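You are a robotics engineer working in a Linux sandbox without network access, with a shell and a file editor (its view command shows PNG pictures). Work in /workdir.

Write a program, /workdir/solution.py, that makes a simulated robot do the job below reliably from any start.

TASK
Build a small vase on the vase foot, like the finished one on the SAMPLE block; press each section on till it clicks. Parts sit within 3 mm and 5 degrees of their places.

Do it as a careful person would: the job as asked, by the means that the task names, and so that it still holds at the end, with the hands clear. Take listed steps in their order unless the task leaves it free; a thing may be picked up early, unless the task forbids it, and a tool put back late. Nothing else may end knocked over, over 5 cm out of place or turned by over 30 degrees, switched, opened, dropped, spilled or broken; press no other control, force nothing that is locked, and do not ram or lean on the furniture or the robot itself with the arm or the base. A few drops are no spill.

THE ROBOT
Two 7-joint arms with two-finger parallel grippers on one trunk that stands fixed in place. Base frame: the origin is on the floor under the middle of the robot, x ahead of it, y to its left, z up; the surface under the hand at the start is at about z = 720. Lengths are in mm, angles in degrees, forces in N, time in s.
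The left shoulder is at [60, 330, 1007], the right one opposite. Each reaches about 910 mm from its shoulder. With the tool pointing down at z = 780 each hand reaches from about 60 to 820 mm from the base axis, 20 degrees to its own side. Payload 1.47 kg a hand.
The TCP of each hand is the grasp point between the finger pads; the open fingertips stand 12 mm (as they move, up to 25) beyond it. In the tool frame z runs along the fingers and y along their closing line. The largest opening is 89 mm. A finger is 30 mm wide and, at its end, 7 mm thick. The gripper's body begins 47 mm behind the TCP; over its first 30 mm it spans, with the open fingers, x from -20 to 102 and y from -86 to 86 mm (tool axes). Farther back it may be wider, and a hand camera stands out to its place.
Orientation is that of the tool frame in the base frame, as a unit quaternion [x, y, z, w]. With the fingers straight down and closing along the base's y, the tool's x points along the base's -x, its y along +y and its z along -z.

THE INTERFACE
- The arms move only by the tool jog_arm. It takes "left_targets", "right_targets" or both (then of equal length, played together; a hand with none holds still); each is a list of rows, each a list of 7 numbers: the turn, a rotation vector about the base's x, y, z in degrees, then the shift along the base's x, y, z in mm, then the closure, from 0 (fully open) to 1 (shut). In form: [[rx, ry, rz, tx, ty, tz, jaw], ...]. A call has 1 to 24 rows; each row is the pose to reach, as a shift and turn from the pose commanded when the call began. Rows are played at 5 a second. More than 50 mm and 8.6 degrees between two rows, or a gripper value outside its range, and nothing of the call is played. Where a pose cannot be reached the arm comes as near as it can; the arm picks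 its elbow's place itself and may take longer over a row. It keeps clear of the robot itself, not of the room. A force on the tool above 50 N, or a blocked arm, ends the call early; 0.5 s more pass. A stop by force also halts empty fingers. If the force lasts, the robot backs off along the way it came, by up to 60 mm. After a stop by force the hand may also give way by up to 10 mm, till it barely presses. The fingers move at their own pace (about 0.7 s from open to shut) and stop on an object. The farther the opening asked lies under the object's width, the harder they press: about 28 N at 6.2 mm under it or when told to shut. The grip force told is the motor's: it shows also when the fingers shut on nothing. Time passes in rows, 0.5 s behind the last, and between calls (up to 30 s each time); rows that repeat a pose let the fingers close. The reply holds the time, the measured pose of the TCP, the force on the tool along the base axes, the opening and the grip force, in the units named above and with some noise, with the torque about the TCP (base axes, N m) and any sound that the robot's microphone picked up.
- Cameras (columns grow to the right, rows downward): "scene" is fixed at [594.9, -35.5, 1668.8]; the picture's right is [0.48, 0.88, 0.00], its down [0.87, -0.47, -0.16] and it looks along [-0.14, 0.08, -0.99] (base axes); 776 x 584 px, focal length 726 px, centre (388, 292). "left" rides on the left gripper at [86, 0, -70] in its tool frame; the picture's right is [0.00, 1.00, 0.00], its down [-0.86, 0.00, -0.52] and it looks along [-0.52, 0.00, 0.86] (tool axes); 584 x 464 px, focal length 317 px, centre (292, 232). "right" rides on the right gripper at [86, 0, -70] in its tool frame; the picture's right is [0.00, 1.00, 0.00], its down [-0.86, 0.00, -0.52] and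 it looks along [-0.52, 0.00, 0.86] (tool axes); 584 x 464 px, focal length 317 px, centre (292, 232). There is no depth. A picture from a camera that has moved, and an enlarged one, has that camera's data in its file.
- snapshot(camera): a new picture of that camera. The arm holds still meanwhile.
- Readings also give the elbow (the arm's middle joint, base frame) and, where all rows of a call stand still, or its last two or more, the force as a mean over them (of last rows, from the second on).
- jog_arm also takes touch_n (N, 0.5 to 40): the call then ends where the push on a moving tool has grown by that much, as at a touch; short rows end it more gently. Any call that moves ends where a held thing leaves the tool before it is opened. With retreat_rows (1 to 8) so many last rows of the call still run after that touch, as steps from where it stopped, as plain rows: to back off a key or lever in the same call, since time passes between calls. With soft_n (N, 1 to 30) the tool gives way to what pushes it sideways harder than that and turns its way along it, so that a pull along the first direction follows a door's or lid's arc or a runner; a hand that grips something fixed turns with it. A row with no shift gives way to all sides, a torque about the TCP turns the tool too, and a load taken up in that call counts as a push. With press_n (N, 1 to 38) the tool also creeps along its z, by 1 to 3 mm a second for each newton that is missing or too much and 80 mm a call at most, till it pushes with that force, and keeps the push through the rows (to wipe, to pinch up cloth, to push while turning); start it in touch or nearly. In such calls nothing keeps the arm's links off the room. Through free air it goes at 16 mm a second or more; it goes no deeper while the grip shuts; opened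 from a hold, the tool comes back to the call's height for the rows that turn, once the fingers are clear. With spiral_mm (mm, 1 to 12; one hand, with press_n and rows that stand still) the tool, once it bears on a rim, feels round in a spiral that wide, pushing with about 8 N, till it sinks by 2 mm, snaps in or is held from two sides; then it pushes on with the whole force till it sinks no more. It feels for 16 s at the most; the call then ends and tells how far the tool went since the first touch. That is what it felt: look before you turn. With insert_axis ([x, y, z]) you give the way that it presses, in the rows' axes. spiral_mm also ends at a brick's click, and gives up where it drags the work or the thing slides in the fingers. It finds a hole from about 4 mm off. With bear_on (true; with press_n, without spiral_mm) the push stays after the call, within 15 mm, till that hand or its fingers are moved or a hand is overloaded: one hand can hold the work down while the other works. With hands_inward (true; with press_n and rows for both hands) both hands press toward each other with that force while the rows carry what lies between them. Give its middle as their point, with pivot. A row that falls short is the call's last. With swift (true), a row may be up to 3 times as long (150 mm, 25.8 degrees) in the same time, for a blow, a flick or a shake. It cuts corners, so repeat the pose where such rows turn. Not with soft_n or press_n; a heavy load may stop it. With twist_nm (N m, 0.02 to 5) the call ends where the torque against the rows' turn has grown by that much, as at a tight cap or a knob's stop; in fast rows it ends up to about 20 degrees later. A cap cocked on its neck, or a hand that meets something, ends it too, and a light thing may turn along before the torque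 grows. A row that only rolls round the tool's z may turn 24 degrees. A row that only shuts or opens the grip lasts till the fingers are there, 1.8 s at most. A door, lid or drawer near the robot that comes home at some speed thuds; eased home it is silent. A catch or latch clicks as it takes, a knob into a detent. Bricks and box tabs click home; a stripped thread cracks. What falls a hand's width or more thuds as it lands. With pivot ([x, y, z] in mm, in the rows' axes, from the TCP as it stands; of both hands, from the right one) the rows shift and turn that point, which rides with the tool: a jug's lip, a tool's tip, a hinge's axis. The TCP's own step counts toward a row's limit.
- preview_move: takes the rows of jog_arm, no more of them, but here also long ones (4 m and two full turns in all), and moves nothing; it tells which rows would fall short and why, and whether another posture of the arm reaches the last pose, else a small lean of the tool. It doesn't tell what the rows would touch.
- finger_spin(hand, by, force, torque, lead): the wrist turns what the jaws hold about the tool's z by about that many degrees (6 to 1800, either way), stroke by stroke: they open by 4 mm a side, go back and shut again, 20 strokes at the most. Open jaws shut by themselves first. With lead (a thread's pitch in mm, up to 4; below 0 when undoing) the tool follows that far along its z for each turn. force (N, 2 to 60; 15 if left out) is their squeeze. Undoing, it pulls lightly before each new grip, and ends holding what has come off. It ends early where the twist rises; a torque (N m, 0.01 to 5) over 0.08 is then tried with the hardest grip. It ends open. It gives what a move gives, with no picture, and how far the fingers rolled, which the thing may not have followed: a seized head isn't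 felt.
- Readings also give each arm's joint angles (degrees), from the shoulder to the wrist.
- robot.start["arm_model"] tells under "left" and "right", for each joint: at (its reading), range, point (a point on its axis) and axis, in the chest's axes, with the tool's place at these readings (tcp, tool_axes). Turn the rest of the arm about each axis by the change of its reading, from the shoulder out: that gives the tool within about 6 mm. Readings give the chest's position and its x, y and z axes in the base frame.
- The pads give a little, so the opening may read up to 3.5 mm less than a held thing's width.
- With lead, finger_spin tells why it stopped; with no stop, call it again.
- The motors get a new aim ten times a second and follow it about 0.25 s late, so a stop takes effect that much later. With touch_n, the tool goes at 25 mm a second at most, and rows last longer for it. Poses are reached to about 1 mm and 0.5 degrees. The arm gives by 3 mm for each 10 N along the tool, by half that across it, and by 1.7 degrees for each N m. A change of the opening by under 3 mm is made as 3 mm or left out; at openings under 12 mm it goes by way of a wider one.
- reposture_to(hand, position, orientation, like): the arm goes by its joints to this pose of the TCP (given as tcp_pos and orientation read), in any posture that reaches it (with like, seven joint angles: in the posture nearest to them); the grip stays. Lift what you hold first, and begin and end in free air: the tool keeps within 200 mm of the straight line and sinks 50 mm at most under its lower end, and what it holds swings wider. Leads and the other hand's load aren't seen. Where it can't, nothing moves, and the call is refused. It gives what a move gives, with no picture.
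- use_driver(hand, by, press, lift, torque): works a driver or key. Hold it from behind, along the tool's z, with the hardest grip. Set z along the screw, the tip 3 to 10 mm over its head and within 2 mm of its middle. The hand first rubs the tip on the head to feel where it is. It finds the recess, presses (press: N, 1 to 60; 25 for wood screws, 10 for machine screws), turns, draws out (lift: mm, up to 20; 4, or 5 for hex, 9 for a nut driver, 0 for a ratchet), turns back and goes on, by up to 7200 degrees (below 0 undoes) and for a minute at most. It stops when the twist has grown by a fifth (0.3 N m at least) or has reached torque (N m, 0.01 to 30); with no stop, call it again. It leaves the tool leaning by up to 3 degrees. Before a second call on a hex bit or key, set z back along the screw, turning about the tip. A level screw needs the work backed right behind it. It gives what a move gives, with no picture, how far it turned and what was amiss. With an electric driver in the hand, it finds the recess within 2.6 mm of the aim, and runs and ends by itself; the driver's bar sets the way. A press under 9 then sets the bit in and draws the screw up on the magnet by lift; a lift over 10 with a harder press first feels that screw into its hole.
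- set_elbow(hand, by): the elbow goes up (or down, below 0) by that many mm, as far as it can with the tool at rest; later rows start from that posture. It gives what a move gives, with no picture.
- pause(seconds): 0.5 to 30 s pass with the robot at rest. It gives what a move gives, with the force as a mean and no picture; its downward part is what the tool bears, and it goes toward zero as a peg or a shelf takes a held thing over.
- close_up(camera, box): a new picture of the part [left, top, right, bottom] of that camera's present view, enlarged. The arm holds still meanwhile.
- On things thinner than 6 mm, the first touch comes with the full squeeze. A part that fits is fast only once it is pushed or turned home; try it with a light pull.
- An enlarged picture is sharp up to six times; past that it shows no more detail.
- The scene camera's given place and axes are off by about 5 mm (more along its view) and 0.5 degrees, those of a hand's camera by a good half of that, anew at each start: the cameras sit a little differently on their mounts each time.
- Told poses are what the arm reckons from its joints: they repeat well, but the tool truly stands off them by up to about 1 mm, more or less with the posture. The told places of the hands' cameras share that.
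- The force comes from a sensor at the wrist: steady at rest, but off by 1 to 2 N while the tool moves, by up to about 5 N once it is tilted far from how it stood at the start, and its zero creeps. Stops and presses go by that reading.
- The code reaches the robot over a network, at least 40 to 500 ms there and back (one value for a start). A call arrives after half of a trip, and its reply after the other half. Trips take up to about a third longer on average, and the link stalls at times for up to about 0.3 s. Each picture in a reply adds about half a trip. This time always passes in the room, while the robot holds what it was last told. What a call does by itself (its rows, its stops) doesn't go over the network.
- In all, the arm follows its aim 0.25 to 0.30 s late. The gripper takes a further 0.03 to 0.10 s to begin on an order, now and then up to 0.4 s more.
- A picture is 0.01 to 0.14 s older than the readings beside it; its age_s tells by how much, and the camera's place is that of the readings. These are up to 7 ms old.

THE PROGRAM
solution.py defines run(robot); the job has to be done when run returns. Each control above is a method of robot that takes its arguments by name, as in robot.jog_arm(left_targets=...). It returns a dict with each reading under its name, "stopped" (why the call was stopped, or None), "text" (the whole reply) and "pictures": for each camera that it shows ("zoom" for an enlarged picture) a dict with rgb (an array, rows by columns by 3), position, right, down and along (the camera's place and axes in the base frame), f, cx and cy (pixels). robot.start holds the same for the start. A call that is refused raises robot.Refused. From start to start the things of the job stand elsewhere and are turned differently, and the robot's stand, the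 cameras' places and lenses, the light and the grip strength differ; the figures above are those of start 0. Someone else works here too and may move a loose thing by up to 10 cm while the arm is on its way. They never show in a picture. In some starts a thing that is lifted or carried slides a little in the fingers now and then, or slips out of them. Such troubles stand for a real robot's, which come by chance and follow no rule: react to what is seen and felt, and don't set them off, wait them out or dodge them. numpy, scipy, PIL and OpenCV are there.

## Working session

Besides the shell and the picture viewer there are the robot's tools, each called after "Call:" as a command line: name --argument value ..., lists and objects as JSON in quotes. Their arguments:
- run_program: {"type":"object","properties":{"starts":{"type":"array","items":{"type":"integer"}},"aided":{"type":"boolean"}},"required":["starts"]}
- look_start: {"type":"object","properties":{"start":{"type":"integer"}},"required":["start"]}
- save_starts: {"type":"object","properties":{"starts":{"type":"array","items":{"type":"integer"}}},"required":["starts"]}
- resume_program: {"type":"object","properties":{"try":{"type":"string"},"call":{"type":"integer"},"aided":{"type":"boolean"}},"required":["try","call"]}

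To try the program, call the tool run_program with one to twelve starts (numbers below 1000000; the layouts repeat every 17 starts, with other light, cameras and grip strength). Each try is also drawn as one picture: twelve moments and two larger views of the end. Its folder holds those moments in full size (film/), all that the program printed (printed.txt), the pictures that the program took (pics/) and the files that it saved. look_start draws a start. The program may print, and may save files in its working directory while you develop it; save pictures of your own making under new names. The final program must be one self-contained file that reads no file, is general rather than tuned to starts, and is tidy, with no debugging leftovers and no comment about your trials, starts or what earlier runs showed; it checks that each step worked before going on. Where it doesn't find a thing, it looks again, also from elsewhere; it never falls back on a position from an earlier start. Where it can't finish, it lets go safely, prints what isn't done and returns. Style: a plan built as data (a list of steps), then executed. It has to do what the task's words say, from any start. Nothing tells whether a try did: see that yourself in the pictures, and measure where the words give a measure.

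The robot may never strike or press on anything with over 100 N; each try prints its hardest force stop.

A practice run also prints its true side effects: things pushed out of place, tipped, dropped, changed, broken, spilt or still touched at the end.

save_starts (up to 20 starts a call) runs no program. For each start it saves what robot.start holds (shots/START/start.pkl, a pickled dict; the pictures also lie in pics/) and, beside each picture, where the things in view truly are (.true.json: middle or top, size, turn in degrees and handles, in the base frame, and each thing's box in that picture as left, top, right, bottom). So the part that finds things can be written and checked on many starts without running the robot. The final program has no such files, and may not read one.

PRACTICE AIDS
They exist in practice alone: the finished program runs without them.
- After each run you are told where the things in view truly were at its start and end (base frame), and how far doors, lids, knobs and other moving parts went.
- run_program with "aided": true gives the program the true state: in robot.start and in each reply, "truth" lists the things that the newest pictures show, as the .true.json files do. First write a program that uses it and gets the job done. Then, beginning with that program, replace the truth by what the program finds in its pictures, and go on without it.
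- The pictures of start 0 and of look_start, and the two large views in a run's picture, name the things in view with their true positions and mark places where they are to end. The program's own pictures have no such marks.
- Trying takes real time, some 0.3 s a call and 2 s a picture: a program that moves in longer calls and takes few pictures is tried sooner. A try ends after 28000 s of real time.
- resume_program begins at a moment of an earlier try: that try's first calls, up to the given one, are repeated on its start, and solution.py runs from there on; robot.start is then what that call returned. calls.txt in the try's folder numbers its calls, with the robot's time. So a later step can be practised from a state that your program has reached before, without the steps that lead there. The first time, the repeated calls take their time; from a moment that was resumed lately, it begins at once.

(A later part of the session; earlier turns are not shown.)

```bash
cd /workdir && ls && wc -l src/*.py dev/*.py && cat src/10_head.py src/20_shapes.py
```

```text
data
dev
pics
runs
shots
solution.py
src
start0
v
    54 src/10_head.py
   192 src/20_shapes.py
   203 src/25_motion.py
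   247 src/30_vision.py
   176 src/35_survey.py
   130 src/50_arm.py
   173 src/60_grips.py
   335 src/70_skills.py
    64 dev/base.py
    16 dev/col.py
    21 dev/e1.py
    13 dev/e2.py
    18 dev/e3.py
    35 dev/e4.py
    26 dev/e5.py
    50 dev/e6.py
    19 dev/e7.py
    55 dev/geo.py
    31 dev/geo2.py
    20 dev/geo3.py
    50 dev/geo4.py
    17 dev/kin.py
    22 dev/lay.py
    18 dev/lib.py
    34 dev/log.py
   295 dev/m.py
    22 dev/show3.py
    20 dev/t1.py
     8 dev/t2.py
    54 dev/t3.py
    12 dev/t4.py
    11 dev/t5.py
    20 dev/x1.py
     6 dev/x2.py
    33 dev/x3.py
  2500 total
"""Builds the small brass vase on its foot, section by section.

Lengths are in mm, angles in degrees, forces in N.  A hand pose is the array
(x, y, z, yaw, tilt): the camera side of the hand faces the azimuth `yaw`, the
fingers lean that way by `tilt`, and their closing line stays level.
"""
from copy import copy
from dataclasses import dataclass, field
from functools import cache, cached_property

import cv2
import numpy as np
from scipy import ndimage
from scipy.optimize import least_squares
from scipy.sparse.csgraph import dijkstra
from scipy.spatial import ConvexHull
from scipy.spatial.transform import Rotation

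TABLE_Z = 720.0
UP = np.array([0.0, 0.0, 1.0])


class Trouble(Exception):
    """A step did not work out; the message says what was seen or felt."""


def unit(v):
    return v / np.maximum(np.linalg.norm(v, axis=-1, keepdims=True), 1e-9)


def wrap(angle):
    return (angle + 180.0) % 360.0 - 180.0


def heading(yaw):
    """Level unit vector(s) at an azimuth."""
    a = np.radians(yaw)
    return np.stack([np.cos(a), np.sin(a), np.zeros_like(a)], -1)


def azimuth(v):
    return np.degrees(np.arctan2(v[..., 1], v[..., 0]))


def angle_between(a, b):
    return np.degrees(np.arccos(np.clip(np.sum(a * b, -1), -1.0, 1.0)))


def across(axis):
    """Two unit vectors square to an axis and to each other."""
    first = unit(np.cross(axis, UP if abs(axis[2]) < 0.9 else [0.0, 1.0, 0.0]))
    return first, np.cross(axis, first)


# ---------------------------------------------------------------------------
# The parts, as solids of revolution
# ---------------------------------------------------------------------------

SPIGOT_LENGTH = 8.0
FLUTED, SMOOTH, FAINT, PLAIN, SHARP = -1.0, 0.0, 0.4, 1.0, 2.0


class Shape:
    """A turned part.

    `outer` runs up its outside and `inner` down its inside, as rows of (radius, height, look), where
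    the look tells how clearly that circle shows in a picture.
    """

    def __init__(self, name, outer, inner):
        self.name = name
        rows = np.array([*outer, *inner], float)
        self.outline, self.looks = rows[:, :2], rows[:, 2]
        self.outer = self.outline[:len(outer)]
        self.outer_rows, self.inner_rows = rows[:len(outer)], rows[len(outer):]
        self.radius, self.height = self.outer.max(0)
        self.seat, self.spigot = self.height - SPIGOT_LENGTH, self.outer[-2, 0]
        sides = np.roll(self.outline, -1, 0) - self.outline
        self.normals = unit(np.stack([sides[:, 1], -sides[:, 0]], 1))
        solid = np.zeros((int(self.height * 10) + 21, int(self.radius * 10) + 21), np.uint8)
        cv2.fillPoly(solid, [np.round(self.outline * 10 + [0, 10]).astype(np.int32)], 1)
        self.solid = cv2.erode(solid, np.ones((5, 5), np.uint8)).astype(bool)

    @cached_property
    def rests(self):
        """The ways it can rest on a table, upright first: (elevation of its axis, height of its middle)."""
        rows, columns = np.nonzero(self.solid)
        weight_at = np.array([0.0, np.average(rows / 10 - 1, weights=columns)])
        outside = np.concatenate([self.outer, self.outer * [-1, 1]])
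        hull = outside[ConvexHull(outside).vertices]
        rests = []
        for low, high in zip(hull, np.roll(hull, -1, 0)):
            side = unit(high - low)
            normal = np.array([side[1], -side[0]])
            if normal[0] > -0.01 and (low - weight_at) @ side < 0.5 and (high - weight_at) @ side > -0.5:
                rests.append((np.degrees(np.arcsin(-normal[1])), (low - [0, self.height / 2]) @ normal))
        return sorted(rests, reverse=True)

    def hides(self, points, eye):
        """Which points the part hides from the eye; all are in the part's frame."""
        steps = np.arange(0.6, min(2 * self.radius + self.height, 140), 0.7, dtype=np.float32)
        rays = points[:, None].astype(np.float32) + unit(eye - points)[:, None].astype(np.float32) * steps[:, None]
        rows = np.clip(rays[..., 2] * 10 + 10.5, 0, self.solid.shape[0] - 1).astype(int)
        columns = np.clip(np.hypot(rays[..., 0], rays[..., 1]) * 10 + 0.5, 0, self.solid.shape[1] - 1).astype(int)
        return self.solid[rows, columns].any(1)

    def edges(self, eye, spacing):
        """The creases and contours seen from the eye, in the part's frame: (points, tangents, weights)."""
        reach, bearing = np.hypot(eye[0], eye[1]), np.arctan2(eye[1], eye[0])
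        rows = []
        for k, (r, z) in enumerate(self.outline):
            if r > 0 and self.looks[k] != FLUTED:
                turn = np.linspace(0, 2 * np.pi, int(2 * np.pi * r / spacing) + 1)[:-1]
                below, above = (n[0] * (reach * np.cos(turn - bearing) - r) + n[1] * (eye[2] - z) > 0
                                for n in (self.normals[k - 1], self.normals[k]))
                contour = (below != above) & (k < len(self.outer))
                weight = np.maximum(self.looks[k] * (below | above), PLAIN * contour)
                rows.append(np.broadcast_arrays(turn, r, z, 0.0, 1.0, 0.0, weight))
        for k, (low, high) in enumerate(zip(self.outer, self.outer[1:])):
            n = self.normals[k]
            excess = low[0] * n[0] - n[1] * (eye[2] - low[1])
            if abs(excess) < abs(n[0] * reach) and self.looks[k + 1] != FLUTED:
                count = max(round(np.linalg.norm(high - low) / spacing), 1)
                share = (np.arange(count) + 0.5) / count
                r, z = (low + (high - low) * share[:, None]).T
                for turn in bearing + np.arccos(excess / (n[0] * reach)) * np.array([-1, 1]):
                    rows.append(np.broadcast_arrays(turn, r, z, -n[1], 0.0, n[0], PLAIN))
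        turn, r, z, outward, around, upward, weights = np.concatenate(rows, 1)
        c, s = np.cos(turn), np.sin(turn)
        points = np.stack([r * c, r * s, z], 1)
        tangents = np.stack([outward * c - around * s, outward * s + around * c, upward], 1)
        seen = weights > 0
        seen[seen] = ~self.hides(points[seen], eye)
        return points[seen], tangents[seen], weights[seen]


def section(name, body, spigot, inside):
    """A part whose body ends in a flat seat and a chamfered spigot of that radius."""
    seat = body[-1][1]
    top = seat + SPIGOT_LENGTH
    return Shape(name, body + [(spigot, seat, FAINT), (spigot, top - 1.25, FAINT), (spigot - 0.8, top, PLAIN)],
                 [(inside[0][0], top, SHARP)] + inside)


FOOT = section("vase foot",
               [(28.4, 0, PLAIN), (28.8, 5.2, FAINT), (27.1, 7.1, FAINT), (24.3, 10.4, SMOOTH), (18.6, 25.8, PLAIN)],
               15.85, [(13.74, 24.2, FAINT), (0, 24.2, SMOOTH), (0, 0, SMOOTH)])
CUP = section("lower belly cup",
              [(18.55, 0, PLAIN), (18.9, 5.9, SMOOTH), (22.2, 11, SMOOTH), (27.75, 23.05, PLAIN)],
              25.0, [(22.95, 16.8, PLAIN), (16.1, 8.6, PLAIN), (16.1, 0, PLAIN)])
BELLY = section("belly ring",
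                [(27.75, 0, PLAIN), (29.35, 8.3, SMOOTH), (29.4, 15.7, SMOOTH), (28.85, 23.7, PLAIN)],
                23.65, [(21.6, 14, SMOOTH), (25.35, 8.7, SMOOTH), (25.35, 0, PLAIN)])
SHOULDER = section("shoulder ring",
                   [(28.75, 0, PLAIN), (25.4, 10.4, SMOOTH), (20.55, 23.85, PLAIN)],
                   14.97, [(12.92, 22, PLAIN), (24.2, 8.7, FAINT), (24.2, 0, PLAIN)])
CONE = section("neck cone",
               [(20.5, 0, PLAIN), (15.5, 16, SMOOTH), (11.87, 32.6, PLAIN)],
               7.57, [(5.5, 18.5, SMOOTH), (15.3, 8.7, FAINT), (15.3, 0, PLAIN)])
COLLAR = section("neck collar",
                 [(11.93, 0, PLAIN), (10.1, 13.2, SMOOTH), (11.5, 14.1, SMOOTH), (11.65, 15.9, SMOOTH),
                  (11.13, 16.8, SMOOTH), (9.83, 17.55, PLAIN)],
                 7.24, [(5.1, 11.3, SMOOTH), (7.85, 8.7, FAINT), (7.85, 0, PLAIN)])
BEAD = section("neck bead",
               [(9.75, 0, PLAIN), (10.3, 1.4, SMOOTH), (11.75, 4.7, SMOOTH), (12.6, 8.7, SMOOTH),
                (11.7, 13.7, SMOOTH), (10.3, 16.5, SMOOTH), (9.55, 17.75, PLAIN)],
               6.8, [(4.75, 12, SMOOTH), (7.55, 8.7, FAINT), (7.55, 0, PLAIN)])
THROAT = section("throat tube",
                 [(9.1, 0, PLAIN), (10.35, 1.1, SMOOTH), (10.6, 2.05, SMOOTH), (10.2, 2.7, SMOOTH),
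                  (8.8, 3.4, FAINT), (9.27, 13, SMOOTH), (10.8, 22.65, PLAIN)],
                 8.15, [(6.25, 9.5, SMOOTH), (7.1, 8.7, SMOOTH), (7.1, 0, PLAIN)])
MOUTH = Shape("fluted mouth",
              [(10.76, 0, PLAIN), (12.25, 8, SMOOTH), (14.8, 16, SMOOTH), (19, 22, FLUTED), (25, 27, FLUTED)],
              [(19, 23, FLUTED), (14.2, 16.5, FLUTED), (11.86, 11.45, SHARP), (8.45, 8.8, SHARP), (8.7, 0, PLAIN)])
SECTIONS = [FOOT, CUP, BELLY, SHOULDER, CONE, COLLAR, BEAD, THROAT, MOUTH]
LEVELS = np.cumsum([0.0] + [shape.seat for shape in SECTIONS[:-1]])


@cache
def vase(count):
    """The shape of the first sections, pressed together."""
    top = count - 1
    outer = [SECTIONS[k].outer_rows[:None if k == top else -3] + [0, LEVELS[k], 0] for k in range(count)]
    inner = [SECTIONS[k].inner_rows[:-1 if k else None] * [1, 1, k == top] + [0, LEVELS[k], 0] for k in range(count)]
    return Shape("vase", np.concatenate(outer), np.concatenate(inner[::-1]))


@dataclass
class Part:
    """A shape somewhere: `base` is the middle of its underside and `axis` points to its top."""
    shape: Shape
    base: np.ndarray
    axis: np.ndarray = field(default_factory=UP.copy)

    @property
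    def frame(self):
        return np.stack([*across(self.axis), self.axis], 1)

    @property
    def middle(self):
        return self.at(self.shape.height / 2)

    @property
    def top(self):
        return self.at(self.shape.height)

    @property
    def lean(self):
        return angle_between(self.axis, UP)

    def at(self, height):
        return self.base + self.axis * height

    def moved(self, shift, turn=(0.0, 0.0, 0.0)):
        """The part shifted, and turned about its middle by a rotation vector."""
        axis = Rotation.from_rotvec(turn, degrees=True).apply(self.axis)
        return Part(self.shape, self.middle + shift - axis * self.shape.height / 2, axis)

    def skin(self):
        """Points all over the outside."""
        r, z = self.shape.outer.T[..., None, None]
        return (self.base + (r * heading(np.arange(0.0, 360, 15)) + z * UP) @ self.frame.T).reshape(-1, 3)

    def seen_from(self, position, axes):
        """The part in the frame of a tool; `carried_to` is the way back."""
        return Part(self.shape, (self.base - position) @ axes, self.axis @ axes)

    def carried_to(self, position, axes):
        return Part(self.shape, position + axes @ self.base, axes @ self.axis)

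    def column(self, margin=0.0):
        """The upright cylinder around it: (x, y, radius, top)."""
        skin = self.skin()
        return [*self.middle[:2], np.linalg.norm((skin - self.middle)[:, :2], axis=1).max() + margin, skin[:, 2].max()]

    def hides(self, points, eye):
        return self.shape.hides((points - self.base) @ self.frame, (eye - self.base) @ self.frame)


def resting(shape, place, rest, direction=0.0):
    """A part on the table with its middle over `place` and, unless upright, its top toward that azimuth."""
    elevation, height = rest
    axis = heading(direction) * np.cos(np.radians(elevation)) + UP * np.sin(np.radians(elevation))
    return Part(shape, np.array([*place[:2], TABLE_Z + height]) - axis * shape.height / 2, axis)
```

```bash
cd /workdir && cat src/25_motion.py src/30_vision.py
```

```text
# ---------------------------------------------------------------------------
# Reach, clearance and routes
# ---------------------------------------------------------------------------

SIDES = {"left": 1.0, "right": -1.0}
MAX_OPENING = 88.9
PAD_HALF_WIDTH = 16.0
UPPER_ARM, FOREARM, FOREARM_CRANK = 297.7, 351.2, np.radians(12.75)
WRIST_OFFSET, TOOL_LENGTH = 76.0, 246.8
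CLUTTER_TOP, TRAVEL_HEIGHT = TABLE_Z + 32.0, 52.0
MAP_CORNER, MAP_CELL, MAP_CELLS = np.array([-200.0, -900.0]), 3.0, (500, 600)


def shoulder_of(side):
    return np.array([60.0, 330.0 * SIDES[side], 1007.0])


def parking_pose(side):
    return np.array([120.0, 640.0 * SIDES[side], 1100.0, 79.0 * SIDES[side], 0.0])


def tool_axes(poses):
    """The tool's x, y and z as the columns of one matrix per pose."""
    out = heading(poses[..., 3])
    tilt = np.radians(poses[..., 4])[..., None]
    x = out * np.cos(tilt) + UP * np.sin(tilt)
    z = out * np.sin(tilt) - UP * np.cos(tilt)
    return np.stack([x, np.cross(z, x), z], -1)


def shifted(poses, by):
    out = np.array(poses, float)
    out[..., :3] += by
    return out


def finger_tip(opening):
    """How far the fingertips stand beyond the TCP; the linkage swings them out as they close."""
    return np.sqrt(55.0 ** 2 - (opening / 2 - 9.0) ** 2) - 29.74


def posture(side, poses):
    """The elbow-up posture at each pose: (strain, points along the links).

    The strain is 0 for an easy pose and passes 1 where a joint nears a limit, the wrist would flip or the
    hand would meet the robot.
    """
    shoulder, axes = shoulder_of(side), tool_axes(poses)
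    x, z = axes[..., 0], axes[..., 2]
    back = poses[:, :3] - TOOL_LENGTH * z
    outward = heading(azimuth(poses[:, :3] - shoulder))
    offset = unit(np.cross(z, np.cross(UP, outward)))
    for _ in range(6):
        wrist = back - WRIST_OFFSET * offset
        span = np.linalg.norm(wrist - shoulder, axis=1, keepdims=True)
        line = (wrist - shoulder) / span
        normal = unit(np.cross(UP, line))
        along = np.clip((UPPER_ARM ** 2 - FOREARM ** 2 + span ** 2) / (2 * span), -UPPER_ARM, UPPER_ARM)
        elbow = shoulder + line * along + np.cross(line, normal) * np.sqrt(UPPER_ARM ** 2 - along ** 2)
        bone = unit(wrist - elbow)
        forearm = bone * np.cos(FOREARM_CRANK) + np.cross(normal, bone) * np.sin(FOREARM_CRANK)
        offset = unit(forearm - z * np.sum(forearm * z, 1, keepdims=True))
    bend = angle_between(forearm, z)
    twist = angle_between(unit(np.cross(forearm, z)), normal)
    turn = poses[:, 3] - azimuth(outward)
    roll = np.degrees(np.arctan2(np.sum(np.cross(x, offset) * z, 1), np.sum(x * offset, 1)))
    roll = turn + wrap(roll - turn)
    beside = np.linalg.norm((wrist - shoulder)[:, :2], axis=1)
    from_other = np.linalg.norm((np.stack([back, poses[:, :3]]) - shoulder * [1, -1, 1])[..., :2], axis=2).min(0)
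    strain = np.max([(span[:, 0] - 590) / 50, (260 - beside) / 90, (35 - bend) / 23, (bend - 120) / 30,
                     (twist - 55) / 85, (np.abs(roll) - 80) / 125, (290 - from_other) / 80, (110 - back[:, 0]) / 70,
                     np.zeros(len(poses))], 0)
    steps = np.linspace(0, 1, 8)[None, :, None]
    links = np.concatenate([back[:, None] + (wrist - back)[:, None] * steps[:, 3::3],
                            wrist[:, None] + (elbow - wrist)[:, None] * steps], 1)
    return strain, links


def hand_spheres(opening):
    """Rows of (x, y, z, radius) in the tool frame that enclose the hand, with room to spare."""
    tip, half = finger_tip(opening), opening / 2
    knuckle = np.interp(opening, [0, 27, 58, 89], [52, 65, 77, 86])
    knuckle_z = np.interp(opening, [0, 27, 58, 89], [-39, -44, -53, -66])
    rows = []
    for s in (-1, 1):
        rows += [(x, s * (half + 3.5), tip - z, 4.5) for x in (-12.5, -6, 0, 6, 12.5) for z in (4, 12, 22, 33)]
        rows += [(x, s * (half + 9), tip - z, 6) for x in (-5, 5) for z in (14, 24, 34)]
        rows += [(0, s * (half + 10), tip - 44, 17), (0, s * (knuckle - 8), knuckle_z, 17),
                 (0, s * (half + knuckle) / 2, (tip - 44 + knuckle_z) / 2, 17)]
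    rows += [(x, y, -60, 20) for x in (-8, 18) for y in (-38, -13, 13, 38)]
    rows += [(x, y, z, 32) for x in (-7, 11) for y in (-26, 0, 26) for z in (-90, -125)]
    rows += [(-43, y, z, 22) for y in (-7, 7) for z in (-92, -108)]
    rows += [(93, 0, -81, 26), (70, 0, -98, 14), (52, 0, -110, 14)]
    rows += [(0, 0, z, 56) for z in (-165, -205, -250)]
    return np.array(rows, float)


def map_cells(points):
    cells = np.clip(np.round((points[..., :2] - MAP_CORNER) / MAP_CELL), 0, np.array(MAP_CELLS) - 1).astype(int)
    return cells[..., 0], cells[..., 1]


@dataclass
class Obstacles:
    """Upright columns as rows of (x, y, radius, top), and a map of the distance to low clutter."""
    columns: np.ndarray
    clutter: np.ndarray

    def check(self, side, poses, spheres):
        """Per pose of a hand made of these spheres: (strain, least gap to anything, height over the table).

        The clutter is known less surely than the columns, so it narrows a gap but never shuts it.
        """
        strain, links = posture(side, poses)
        centres = poses[:, None, :3] + np.einsum("nij,kj->nki", tool_axes(poses), spheres[:, :3])
        centres = np.concatenate([centres, links], 1)
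        radii = np.concatenate([spheres[:, 3], np.full(links.shape[1], 70.0)])

        def gap_to(aside, top):
            above = centres[..., 2] - top
            apart = np.where((aside > 0) & (above > 0), np.hypot(aside, above), np.maximum(aside, above))
            return (apart - radii).min(1)

        gap = np.clip(gap_to(self.clutter[map_cells(centres)], CLUTTER_TOP), 0.5, 60)
        for x, y, radius, top in self.columns:
            gap = np.minimum(gap, gap_to(np.hypot(centres[..., 0] - x, centres[..., 1] - y) - radius, top))
        return strain, gap, (centres[..., 2] - radii).min(1) - TABLE_Z

    def cost(self, side, poses, spheres):
        """How awkward each pose is; infinite where it is out of reach or runs into something."""
        strain, gap, height = self.check(side, poses, spheres)
        cost = 3 * strain ** 2 + strain + (np.clip(25 - gap, 0, 25) / 12) ** 2
        return np.where((strain < 1) & (gap > 0) & (height > -2), cost, np.inf)


def between(start, goal, step, turn):
    """Poses from after `start` to `goal`, no more than `step` and `turn` apart."""
    change = goal - start
    count = max(np.linalg.norm(change[:3]) / step, np.linalg.norm(change[3:]) / turn, 1)
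    return start + change * np.linspace(0, 1, int(np.ceil(count)) + 1)[1:, None]


def way_points(side, start, goal, count, rng):
    """Poses scattered about the arc around the shoulder from start to goal, and above and behind both ends."""
    shoulder, ends = shoulder_of(side), np.array([start, goal])
    bearings = azimuth(ends[:, :3] - shoulder)
    polar = np.column_stack([np.linalg.norm((ends[:, :3] - shoulder)[:, :2], axis=1), bearings, ends[:, 2],
                             ends[:, 3] - bearings, ends[:, 4]])
    share = np.clip(rng.uniform(-0.25, 1.25, (count, 1)), 0, 1)
    share = np.where(rng.random((count, 1)) < 0.3, rng.random((count, 5)), share)
    wild = rng.random((count, 1)) ** 2
    points = polar[0] + share * (polar[1] - polar[0])
    points += wild * rng.normal([-70, 0, 0, 0, 0], [110, 12, 0, 50, 20], (count, 5))
    low = rng.random(count) < 0.6
    points[:, 2] = np.minimum(np.where(low, points[:, 2], ends[:, 2].min()) + rng.exponential(np.where(low, 25, 120)), 1100)
    points[:, 0] = np.minimum(points[:, 0], polar[:, 0].max() + 40)
    places = shoulder[:2] + points[:, :1] * heading(points[:, 1])[:, :2]
    near_ends = [shifted(end, way * length) for end in ends for way in (UP, -tool_axes(end)[:, 2])
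                 for length in (15, 30, 60, 100, 160, 230)]
    return np.vstack([near_ends, np.column_stack([places, points[:, 2], points[:, 3] + points[:, 1], points[:, 4]])])


def find_route(side, start, goal, spheres, obstacles, laden, rng):
    """The cheapest chain of straight moves from start to goal that is in reach and clear, or None.

    A laden hand stays low where it can.
    """
    ends = np.array([start, goal])
    end_strain, end_gap, end_height = obstacles.check(side, ends, spheres)

    def clear(poses):
        strain, gap, height = obstacles.check(side, poses, spheres)
        from_ends = np.linalg.norm(poses[:, None] - ends, axis=2)
        return ((strain <= max(1.0, end_strain.max() + 0.05))
                & (gap >= np.minimum(15.0, (end_gap - 1.5 + 0.1 * from_ends).min(1)))
                & (height >= np.minimum(TRAVEL_HEIGHT - 4, (end_height - 2.5 + 0.25 * from_ends).min(1))))

    if clear(between(start, goal, 8, 4)).all():
        return goal[None]
    for count in (200, 600):
        nodes = way_points(side, start, goal, 2 * count, rng)
        nodes = np.concatenate([ends, nodes[clear(nodes)][:count]])
        cost = np.linalg.norm(nodes[:, None] - nodes, axis=2)
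        cost = 25 + cost * (1 + laden * np.maximum(nodes[:, None, 2] + nodes[:, 2] - 2 * ends[:, 2].min(), 0) / 200)
        cost += np.maximum(cost - 350, 0)
        checked = set()
        for _ in range(600):
            distance, previous = dijkstra(cost, indices=0, return_predecessors=True)
            if not np.isfinite(distance[1]):
                break
            chain = [1]
            while chain[-1] != 0:
                chain.append(previous[chain[-1]])
            legs = [leg for leg in zip(chain[1:], chain) if leg not in checked]
            if not legs:
                return nodes[chain[-2::-1]]
            for a, b in legs:
                checked.add((a, b))
                if not clear(between(nodes[a], nodes[b], 12, 5)).all():
                    cost[a, b] = cost[b, a] = np.inf
    return None


# ---------------------------------------------------------------------------
# Finding parts in pictures by their edges
# ---------------------------------------------------------------------------

class View:
    """A picture, the camera's place (`eye`) and axes, and a point at the distance that matters."""

    def __init__(self, picture, eye, axes, focus):
        self.rgb = np.asarray(picture["rgb"], np.float32)
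        self.f, self.centre = picture["f"], np.array([picture["cx"], picture["cy"]]) - 0.5
        self.size = np.array(self.rgb.shape[1::-1])
        self.eye, self.axes = eye, axes
        self.scale = self.f / ((focus - eye) @ axes[:, 2])
        self.screens = []
        self.fields = {}

    def remounted(self, mount):
        """The view with its camera shifted and turned by `mount`, in the camera's own axes."""
        view = copy(self)
        view.eye = self.eye + self.axes @ mount[:3]
        view.axes = self.axes @ Rotation.from_rotvec(mount[3:], degrees=True).as_matrix()
        return view

    def project(self, points):
        seen = (points - self.eye) @ self.axes
        return self.centre + self.f * seen[..., :2] / seen[..., 2:]

    def cast(self, pixels, through, normal=UP):
        """Where the rays of pixels meet a plane."""
        rays = (pixels - self.centre) / self.f @ self.axes[:, :2].T + self.axes[:, 2]
        return self.eye + rays * ((through - self.eye) @ normal / (rays @ normal))[..., None]

    def shrunk(self, shrink):
        return cv2.resize(self.rgb, None, fx=shrink, fy=shrink, interpolation=cv2.INTER_AREA)

    def edge_field(self, shrink):
        """Per pixel of the shrunk picture: how clear an edge is there, as a vector at twice its normal's angle."""
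        if shrink not in self.fields:
            red, green, blue = cv2.split(np.log(self.shrunk(shrink) + 0.5 * self.rgb.mean()))
            image = cv2.GaussianBlur(cv2.merge([(red + green + blue) / 3, red + green - 2 * blue]), (0, 0), 1.1)
            gx, gy = cv2.Sobel(image, -1, 1, 0) / 8, cv2.Sobel(image, -1, 0, 1) / 8
            doubled = np.stack([(gx * gx - gy * gy).sum(2), 2 * (gx * gy).sum(2)], 2)
            doubled /= cv2.dilate((gx * gx + gy * gy).sum(2), np.ones((5, 5), np.uint8))[..., None] + 0.02 ** 2
            self.fields[shrink] = doubled - 0.7 * cv2.GaussianBlur(doubled, (0, 0), 4.0)
        return self.fields[shrink]

    @cached_property
    def tints(self):
        """How much redder and how much yellower than the table around it each pixel is."""
        red, green, blue = cv2.split(np.log(cv2.GaussianBlur(self.rgb, (0, 0), 1.0) + 12))
        tints = []
        for tint in (red - green, green - blue):
            coarse = cv2.resize(tint, None, fx=0.2 / self.scale, fy=0.2 / self.scale, interpolation=cv2.INTER_AREA)
            table = ndimage.median_filter(coarse, footprint=np.tile([[1, 0], [0, 0]], (20, 20)), mode="reflect")
            tints.append(tint - cv2.resize(table, tuple(self.size.tolist())))
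        return tints

    @cached_property
    def brass(self):
        red, yellow = self.tints
        return (yellow > 0.16) & (red < 0.45 * yellow + 0.01)

    @cached_property
    def wood(self):
        red, yellow = self.tints
        return (red > 0.13) & (red > 0.6 * yellow)

    @cached_property
    def brass_field(self):
        """1 on brass, 0 off it, and in between on glare next to it."""
        glare = (self.rgb[..., :2].min(2) > 235) & (ndimage.maximum_filter(self.brass, round(16 * self.scale)) > 0)
        return np.maximum(self.brass, 0.7 * glare).astype(np.float32)

    def edges_of(self, part, spacing=0.8):
        """The part's edges that show in this view: (points, normals in the picture, weights)."""
        frame = part.frame
        points, tangents, weights = part.shape.edges((self.eye - part.base) @ frame, spacing)
        points, tangents = part.base + points @ frame.T, tangents @ frame.T
        along = self.project(points + 0.01 * tangents) - self.project(points)
        weights = weights * np.minimum(np.linalg.norm(along, axis=1) / (0.01 * self.scale), 1)
        seen = (np.abs(self.project(points) - self.size / 2) < self.size / 2 - 3).all(1)
        for screen in self.screens:
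            seen[seen] = ~screen.hides(points[seen], self.eye)
        return points[seen], (unit(along) @ [[0, -1], [1, 0]])[seen], weights[seen]

    def edge_strength(self, pixels, normals, shrink):
        at = (pixels[..., ::-1] + 0.5) * shrink - 0.5
        field_, doubled = self.edge_field(shrink), doubled_angle(normals)
        return sum(ndimage.map_coordinates(field_[..., k], np.moveaxis(at, -1, 0), order=1) * doubled[..., k]
                   for k in range(2))

    def shrink_to(self, pixels_per_mm):
        return min(1.0, pixels_per_mm / self.scale)


def doubled_angle(normals):
    x, y = normals[..., 0], normals[..., 1]
    return np.stack([x * x - y * y, 2 * x * y], -1)


def covered(view, part, to_canvas=np.asarray, size=None):
    """The mask of a part's outline in a view, or on a canvas of that size."""
    rings = np.round(to_canvas(view.project(part.skin()))).astype(np.int32).reshape(len(part.shape.outer), -1, 2)
    mask = np.zeros((view.size if size is None else size)[::-1], np.uint8)
    for pair in zip(rings, rings[1:]):
        cv2.fillConvexPoly(mask, cv2.convexHull(np.concatenate(pair)), 1)
    return mask


def silhouette(view, part, to_canvas, size, rim):
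    """Weights that sum brass on a part's outside against brass in a band of width `rim` around it."""
    inside = covered(view, part, to_canvas, size)
    distance = cv2.distanceTransform(1 - inside, cv2.DIST_L2, 3)
    around = (distance > 1) & (distance <= rim)
    if part.shape.outer_rows[-1, 2] != FLUTED:
        cv2.fillConvexPoly(inside, np.round(to_canvas(view.project(part.skin()[-24:]))).astype(np.int32), 0)
    return inside / max(inside.sum(), 1) - around / max(around.sum(), 1)


def match(view, part, reach, alone=True, normal=UP):
    """Slides a part over the picture, in a plane and by up to `reach`: (score, the part where it fits best).

    Edges count, and for a part that is `alone` also its patch of brass.
    """
    shrink = view.shrink_to(2.5)
    points, normals, weights = view.edges_of(part, 1.0)
    if weights.sum() < 10:
        return 0.0, part
    rim, room = (int(length * view.scale * shrink) + 1 for length in (3.0, reach))
    outline = (view.project(part.skin()) + 0.5) * shrink - 0.5
    corner = np.floor(outline.min(0)) - rim
    size = (np.ceil(outline.max(0)) + rim + 1 - corner).astype(int)

    def to_canvas(pixels):
        return (pixels + 0.5) * shrink - 0.5 - corner

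    def scores(image, pattern):
        window = cv2.warpAffine(image, np.hstack([np.eye(2), (room - corner)[:, None]]),
                                tuple((size + 2 * room).tolist()), flags=cv2.INTER_NEAREST)
        return cv2.matchTemplate(window, pattern.astype(np.float32), cv2.TM_CCORR)

    pattern = np.zeros((*size[::-1], 2))
    cells = np.round(to_canvas(view.project(points))).astype(int)
    np.add.at(pattern, (cells[:, 1], cells[:, 0]), doubled_angle(normals) * weights[:, None] / weights.sum())
    score = scores(view.edge_field(shrink), pattern)
    if alone:
        brass = cv2.resize(view.brass_field, None, fx=shrink, fy=shrink, interpolation=cv2.INTER_AREA)
        score += 0.4 * scores(brass, silhouette(view, part, to_canvas, size, rim))
    _, score, _, best = cv2.minMaxLoc(score)
    place = view.cast(view.project(part.middle) + (np.array(best) - room) / shrink, part.middle, normal)
    return score, part.moved(place - part.middle)


def snap_edges(view, part, reach):
    """Pairs a part's edge points with the picture's edges nearby: (points, normals, pixels, weights in 1/mm)."""
    points, normals, weights = view.edges_of(part)
    pixels, shrink = view.project(points), view.shrink_to(min(3.0 / reach, 7.0))
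    offsets = np.linspace(-1, 1, 21) * max(reach * view.scale, 1.5)
    strength = view.edge_strength(pixels[:, None] + normals[:, None] * offsets[:, None], normals[:, None], shrink)
    best = (strength * (1 - 0.3 * np.linspace(-1, 1, 21) ** 2)).argmax(1)
    peak = strength[np.arange(len(best)), best]
    around = np.maximum(strength - 0.7 * peak[:, None], 0) * (np.abs(np.arange(21) - best[:, None]) < 5)
    offset = around @ offsets / (around.sum(1) + 1e-9)
    weights = np.sqrt(weights * np.clip(peak - 0.1, 0, 1) * (best > 0) * (best < 20)) / view.scale
    return points, normals, pixels + normals * offset[:, None], weights


def clarity(view, part):
    """How well the picture bears out a part's edges, from 0 to about 0.7."""
    points, normals, weights = view.edges_of(part)
    pixels = view.project(points)[:, None] + normals[:, None] * np.array([-0.6, 0, 0.6])[:, None]
    strength = view.edge_strength(pixels, normals[:, None], view.shrink_to(5.0)).max(1)
    return strength @ weights / (weights.sum() + 5)


def refine(views, parts, slack, reaches=(1.0, 0.6, 0.4), frame=np.eye(3)):
    """Fits one part to the edges in all views, given where it roughly shows in each.

    `slack` tells how far the first of these may be off: three shifts and three turns, along the columns of `frame`.
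    """
    start, change = parts[0], np.zeros(6)

    def placed(change):
        return start.moved(frame @ (change * slack)[:3], frame @ (change * slack)[3:])

    def misses(change):
        fitted, rows = placed(change), [0.3 * change]
        for view, part, (points, normals, pixels, weights) in zip(views, parts, pairs):
            points = points - part.middle
            points = fitted.middle + points + np.cross(np.cross(part.axis, fitted.axis), points)
            rows.append(np.sum((view.project(points) - pixels) * normals, 1) * weights)
        return np.concatenate(rows)

    for reach in reaches:
        pairs = [snap_edges(view, part, reach) for view, part in zip(views, parts)]
        change = least_squares(misses, change, loss="soft_l1", f_scale=0.1, max_nfev=10).x
        parts = [placed(change)] * len(views)
    return parts[0]


def fit_mount(views, parts, height):
    """From views of one upright part at that height, each fitted alone: (the camera's error on its mount, the part)."""
    pairs = [snap_edges(view, part, 0.4) for view, part in zip(views, parts)]
    start = np.array([0, 0, 0, 0, 0, 0, *np.median([part.base for part in parts], 0)[:2], height])

    def misses(guess):
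        return np.concatenate([
            np.sum((view.remounted(guess[:6]).project(points - part.base + guess[6:]) - pixels) * normals, 1)
            * weights * np.sqrt(100 / len(weights))
            for view, part, (points, normals, pixels, weights) in zip(views, parts, pairs)]
            + [(guess - start) / [3, 3, 3, 0.35, 0.35, 0.35, 20, 20, 0.4]])

    best = least_squares(misses, start).x
    return best[:6], Part(parts[0].shape, best[6:])


class Camera:
    """A camera that stands fixed."""

    def __init__(self, robot, name):
        self.robot, self.name = robot, name
        self.lens = robot.start["pictures"][name]

    def view_of(self, picture, focus):
        return View(picture, np.array(picture["position"], float), camera_axes(picture), focus)

    def foreseen(self, focus):
        """What the whole picture covers now, without taking one."""
        return self.view_of(self.lens, focus)

    def overview(self):
        picture = self.robot.snapshot(camera=self.name)["pictures"][self.name]
        return self.view_of(picture, self.foreseen(UP).cast(np.array([picture["cx"], picture["cy"]]), TABLE_Z * UP))

    def close_up(self, focus, span):
        """An enlarged picture, about `span` mm high around a point."""
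        whole = self.foreseen(focus)
        half = whole.size * np.clip(span * whole.scale / whole.size[1], 1 / 6, 1) / 2
        middle = np.clip(whole.project(focus), half, whole.size - half)
        box = np.round([*(middle - half), *(middle + half)]).astype(int).tolist()
        return self.view_of(self.robot.close_up(camera=self.name, box=box)["pictures"]["zoom"], focus)


def camera_axes(picture):
    return np.array([picture["right"], picture["down"], picture["along"]], float).T
```

```bash
cd /workdir && cat src/35_survey.py src/50_arm.py
```

```text
# ---------------------------------------------------------------------------
# What stands where on the bench
# ---------------------------------------------------------------------------

BLOCK_TOP = TABLE_Z + 28.0
SURE, LIKELY = 1.0, 0.8


class Patch:
    """A patch of brass in an overview, with its close-up and the shapes tried on it."""

    def __init__(self, place, span, area):
        self.place, self.span, self.area = place, span, area
        self.view = None
        self.tried = {}

    def fit(self, shape, rest):
        """(score, part) for a shape that rests here in that way."""
        if (shape, rest) not in self.tried:
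            middle = self.view.cast(self.view.project(self.place), (TABLE_Z + rest[1]) * UP)
            reach = max(self.span / 2 - shape.radius, 0) + 12
            directions = [0.0] if abs(rest[0]) > 89 else np.arange(0.0, 360, 10)
            score, part = max((match(self.view, resting(shape, middle, rest, direction), reach)
                               for direction in directions), key=lambda found: found[0])
            sharp = refine([self.view], [part], np.array([3, 3, 15, 0, 0, 10.0]))
            level = self.view.cast(self.view.project(sharp.middle), part.middle)
            self.tried[shape, rest] = score + clarity(self.view, sharp), sharp.moved(level - sharp.middle)
        return self.tried[shape, rest]


def brass_patches(view, without):
    """The patches of brass on the table's near part, leaving out the outline of the part `without`."""
    mask = (view.brass_field > 0).astype(np.uint8)
    if without:
        mask[cv2.dilate(covered(view, without), disc(3 * view.scale)) > 0] = 0
    closed = cv2.morphologyEx(mask, cv2.MORPH_CLOSE, disc(5 * view.scale))
    patches = []
    for outline in cv2.findContours(closed, cv2.RETR_EXTERNAL, cv2.CHAIN_APPROX_NONE)[0]:
        middle, radius = cv2.minEnclosingCircle(outline)
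        place = view.cast(np.array(middle), (TABLE_Z + 15) * UP)
        scale = view.f / ((place - view.eye) @ view.axes[:, 2])
        patch = Patch(place, 2 * radius / scale, cv2.contourArea(cv2.convexHull(outline)) / scale ** 2)
        reach = min(np.linalg.norm((place - shoulder_of(side))[:2]) for side in SIDES)
        if 70 < patch.area < 14000 and patch.span < 260 and reach < 920 and place[0] > 100:
            patches.append(patch)
    return patches


def disc(radius):
    return cv2.getStructuringElement(cv2.MORPH_ELLIPSE, (2 * round(radius) + 1,) * 2)


def find_sample(view):
    """The finished vase on its block, or None: the best fit among the big patches that border on wood."""
    shape, found = vase(len(SECTIONS)), [(0.3, None)]
    for patch in brass_patches(view, None):
        if patch.area > 1800:
            middle = view.cast(view.project(patch.place), (BLOCK_TOP + 100) * UP)
            score, part = match(view, match(view, Part(shape, middle - 100 * UP), 70)[1], 20)
            around = np.round(view.project(part.base + 38 * heading(np.arange(0.0, 360, 10)))).astype(int)
            columns, rows = np.clip(around, 0, view.size - 1).T
            if view.wood[rows, columns].mean() > 0.12:
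                found.append((score, part))
    return max(found, key=lambda entry: entry[0])[1]


def find_clutter(view):
    """Places of low things that are not of brass: what is wooden, or far darker or brighter than the table."""
    grey = np.log(cv2.GaussianBlur(view.rgb.mean(2), (0, 0), 1.0) + 8)
    window = np.ones((round(45 * view.scale),) * 2, np.uint8)
    odd = np.maximum(cv2.morphologyEx(grey, cv2.MORPH_BLACKHAT, window), cv2.morphologyEx(grey, cv2.MORPH_TOPHAT, window))
    near_brass = cv2.dilate(view.brass_field, disc(24 * view.scale)) > 0
    mask = cv2.morphologyEx((view.wood & (grey > grey.mean() - 1) | (odd > 0.65) & ~near_brass).astype(np.uint8), cv2.MORPH_OPEN, disc(1))
    return view.cast(np.stack([columns, rows], 1), (CLUTTER_TOP - 8) * UP)


class Bench:
    """What is known of the table: the loose sections, the vase so far, the sample and the clutter."""

    def __init__(self, robot):
        self.scene = Camera(robot, "scene")
        self.built = 1
        self.loose, self.stack, self.sample = {}, None, None
        self.clutter = None
        self.places = []
        self.errors = []

    def corrected(self, points):
        """Points from the scene camera, less the error that the hand cameras found in it nearby."""
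        if not self.errors:
            return points
        places, errors = np.array(self.errors).transpose(1, 0, 2)
        weights = 1 / (np.sum((points[..., None, :2] - places[:, :2]) ** 2, -1) + 60.0 ** 2)
        return points + weights @ (errors * [1, 1, 0]) / weights.sum(-1, keepdims=True)

    def note(self, part):
        """Takes in a hand camera's measure of a loose section or of the vase."""
        old = self.loose.get(part.shape) or self.stack
        error = (part.middle - old.middle) * [1, 1, 0]
        if np.linalg.norm(error) < (8 if self.errors else 25):
            self.errors.append((old.middle, self.corrected(old.middle) - old.middle + error))
        if part.shape in self.loose:
            self.loose[part.shape] = part
        else:
            self.stack = self.stack.moved(error)

    def survey(self):
        """Finds everything anew in the scene camera's picture; the arms must be out of the way."""
        view = self.scene.overview()
        sample = find_sample(view)
        found = recognise(self.scene, brass_patches(view, sample), [vase(self.built), *SECTIONS[self.built:]], [sample] if sample else [])
        found = {shape: part.moved(self.corrected(part.middle) - part.middle) for shape, part in found.items()}
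        self.stack = found.pop(vase(self.built), None)
        self.loose = found
        self.places += [part.middle for part in found.values()
                        if all(np.linalg.norm((part.middle - place)[:2]) > 20 for place in self.places)]
        if sample:
            self.sample = Part(sample.shape, self.corrected(sample.base))
        free = np.ones(MAP_CELLS, bool)
        free[map_cells(self.corrected(find_clutter(view)))] = False
        self.clutter = ndimage.distance_transform_edt(free) * MAP_CELL

    def obstacles(self, without=None):
        """Everything on the table but the loose section `without`."""
        doubt = 3.0 if self.errors else 15.0
        columns = [part.column(doubt) for shape, part in self.loose.items() if shape is not without]
        for whole in (self.stack, self.sample):
            if whole:
                columns += [[*whole.base[:2], SECTIONS[k].radius + doubt, whole.base[2] + LEVELS[k] + SECTIONS[k].height]
                            for k in (0, 2, 3, 4, 7, 8) if LEVELS[k] < whole.shape.seat]
                columns.append([*whole.base[:2], 13 + doubt, whole.top[2]])
        return Obstacles(np.array(columns).reshape(-1, 4), self.clutter)

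    def free_spots(self, shape, side, near):
        """A few roomy spots in easy reach of a hand; they lie between places where parts stood, so on the table."""
        places = np.array([*self.places, self.stack.base])[:, :2]
        spots = (0.45 * (places[:, None] + places) + 0.1 * places.mean(0)).reshape(-1, 2)
        room = self.clutter[map_cells(spots)]
        for x, y, radius, top in self.obstacles(shape).columns:
            room = np.minimum(room, np.linalg.norm(spots - [x, y], axis=1) - radius - 50 * (top > TABLE_Z + 70))
        merit = (np.minimum(room, 70) - np.linalg.norm(spots - near[:2], axis=1) / 15
                 - np.abs(np.linalg.norm(spots - shoulder_of(side)[:2], axis=1) - 480) / 8)
        chosen = []
        for k in np.argsort(-merit):
            if len(chosen) < 3 and all(np.linalg.norm(spots[k] - other[:2]) > 40 for other in chosen):
                chosen.append(np.array([*spots[k], TABLE_Z]))
        return chosen


def recognise(camera, patches, shapes, screens):
    """Shares out the shapes among the patches: the sure upright ones first, then those left in any way."""
    for patch in patches:
        patch.view = camera.close_up(patch.place, max(1.3 * patch.span, 120))
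        patch.view.screens += screens
    found = {}

    def share_out(fits, least):
        for score, part in sorted(fits, key=lambda fit: -fit[0]):
            apart = all(np.linalg.norm((part.middle - other.middle)[:2]) > 0.75 * (part.shape.radius + other.shape.radius)
                        for other in found.values())
            if score > least and apart and part.shape not in found:
                found[part.shape] = part
                log("   found", part.shape.name, score)

    def explained(patch):
        return any(np.linalg.norm(patch.view.project(part.middle) - patch.view.project(patch.place)) / patch.view.scale
                   + patch.span / 2 < max(part.shape.radius, part.shape.height / 2) + 14 for part in found.values())

    share_out([patch.fit(shape, shape.rests[0]) for patch in patches for shape in shapes], SURE)
    share_out([patch.fit(shape, rest) for patch in patches if not explained(patch)
               for shape in shapes if shape not in found
               for rest in (shape.rests if shape in SECTIONS else shape.rests[:1])], LIKELY)
    return found


# ---------------------------------------------------------------------------
# One arm with its hand and camera
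# ---------------------------------------------------------------------------

@dataclass
class Fingers:
    """The two fingers, as something that hides things from the hand's camera."""
    position: np.ndarray
    axes: np.ndarray
    opening: float

    def hides(self, points, eye):
        rays = points[:, None] + unit(eye - points)[:, None] * np.arange(0.5, 90, 1.0)[:, None]
        x, y, z = np.moveaxis((rays - self.position) @ self.axes, -1, 0)
        back, aside = finger_tip(self.opening) - z, np.abs(y) - self.opening / 2
        return ((np.abs(x) < PAD_HALF_WIDTH + 1) & (back > -1) & (aside > -0.6) & (aside < 8.5 + 0.35 * back)).any(1)


class HandCamera(Camera):
    """A hand's camera; its place is reckoned from the hand's, with the error of its mount once that is measured."""

    def __init__(self, arm):
        super().__init__(arm.robot, arm.side)
        self.arm = arm
        self.place = (np.array(self.lens["position"]) - arm.position) @ arm.axes
        self.axes = arm.axes.T @ camera_axes(self.lens)
        self.mount, self.calibrated = np.zeros(6), False

    def view_from(self, picture, position, axes, focus):
        view = View(picture, position + axes @ self.place, axes @ self.axes, focus).remounted(self.mount)
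        view.screens.append(Fingers(position, axes, self.arm.opening))
        if self.arm.held:
            view.screens.append(self.arm.held.carried_to(position, axes))
        return view

    def view_of(self, picture, focus):
        return self.view_from(picture, self.arm.position, camera_axes(picture) @ self.axes.T, focus)

    def foreseen(self, focus):
        return self.view_from(self.lens, self.arm.position, self.arm.axes, focus)


class Arm:
    def __init__(self, robot, side):
        self.robot, self.side = robot, side
        self.reply = robot.start
        self.asked_opening = MAX_OPENING
        self.yaw = 0.0
        self.held = None
        self.clicks = 0
        self.parked = False
        self.camera = HandCamera(self)

    def reading(self, name):
        return np.array(self.reply[f"{self.side}_{name}"], float)

    @property
    def position(self):
        return self.reading("tcp_pos")

    @property
    def axes(self):
        return Rotation.from_quat(self.reading("orientation")).as_matrix()

    @property
    def opening(self):
        return float(self.reading("gripper_width"))

    @property
    def force(self):
        return self.reading("wrist_force")

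    @property
    def pose(self):
        axes = self.axes
        yaw = self.yaw + wrap(azimuth(axes[:, 1]) + 90 - self.yaw)
        return np.array([*self.position, yaw, np.degrees(np.arctan2(axes[2, 0], -axes[2, 2]))])

    @property
    def load(self):
        """The held part, in the base frame."""
        return self.held.carried_to(self.position, self.axes)

    @property
    def spheres(self):
        """What must stay clear of things: the hand and what it holds."""
        return np.vstack([hand_spheres(self.opening), *([load_spheres(self.held)] if self.held else [])])

    def take(self, reply):
        self.reply = reply
        self.yaw = self.pose[3]
        self.clicks += any(sound in str(reply.get("heard")) for sound in ("snap", "click"))

    def jog(self, rows, **options):
        """Plays rows of (turn, shift); tells whether they ran to their end."""
        jaw = float(np.clip(1 - self.asked_opening / MAX_OPENING, 0, 1))
        targets = [[*map(float, row), jaw] for row in rows]
        self.parked = False
        self.take(self.robot.jog_arm(**{f"{self.side}_targets": targets}, **options))
        return not self.reply["stopped"] and "out of reach" not in self.reply["text"]

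    def move(self, waypoints, step=40.0, **options):
        """Goes through the waypoints in straight lines; tells whether it got there."""
        corners = [self.pose, *np.reshape(waypoints, (-1, 5))]
        poses = np.concatenate([between(a, b, step, 7.0) for a, b in zip(corners, corners[1:])] + [corners[-1][None]])
        for first in range(0, len(poses), 22):
            part = poses[first:first + 22]
            turns = Rotation.from_matrix(tool_axes(part) @ self.axes.T).as_rotvec(degrees=True)
            if not self.jog(np.hstack([turns, part[:, :3] - self.position]), **options):
                return False
        return True

    def nudge(self, shift, step=20.0, **options):
        """Shifts the hand's aim without turning it, which also works while it bears on something."""
        count = int(np.clip(np.ceil(np.linalg.norm(shift) / step), 1, 22))
        return self.jog([[0, 0, 0, *(np.array(shift) * min(k / count, 1))] for k in range(1, count + 3)], **options)

    def set_opening(self, opening):
        self.asked_opening = min(opening, MAX_OPENING)
        self.jog([[0] * 6] * 3)

    def reposture(self, pose):
        """Goes by the joints to a pose high above the table, elbow up and wrist unwound."""
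        outward = azimuth(pose[:3] - shoulder_of(self.side)) * -SIDES[self.side]
        self.yaw = pose[3]
        self.take(self.robot.reposture_to(
            hand=self.side, position=pose[:3].tolist(), like=[float(outward), -20, 0, 118, 0, 85, 0],
            orientation=Rotation.from_matrix(tool_axes(pose)).as_quat().tolist()))
```

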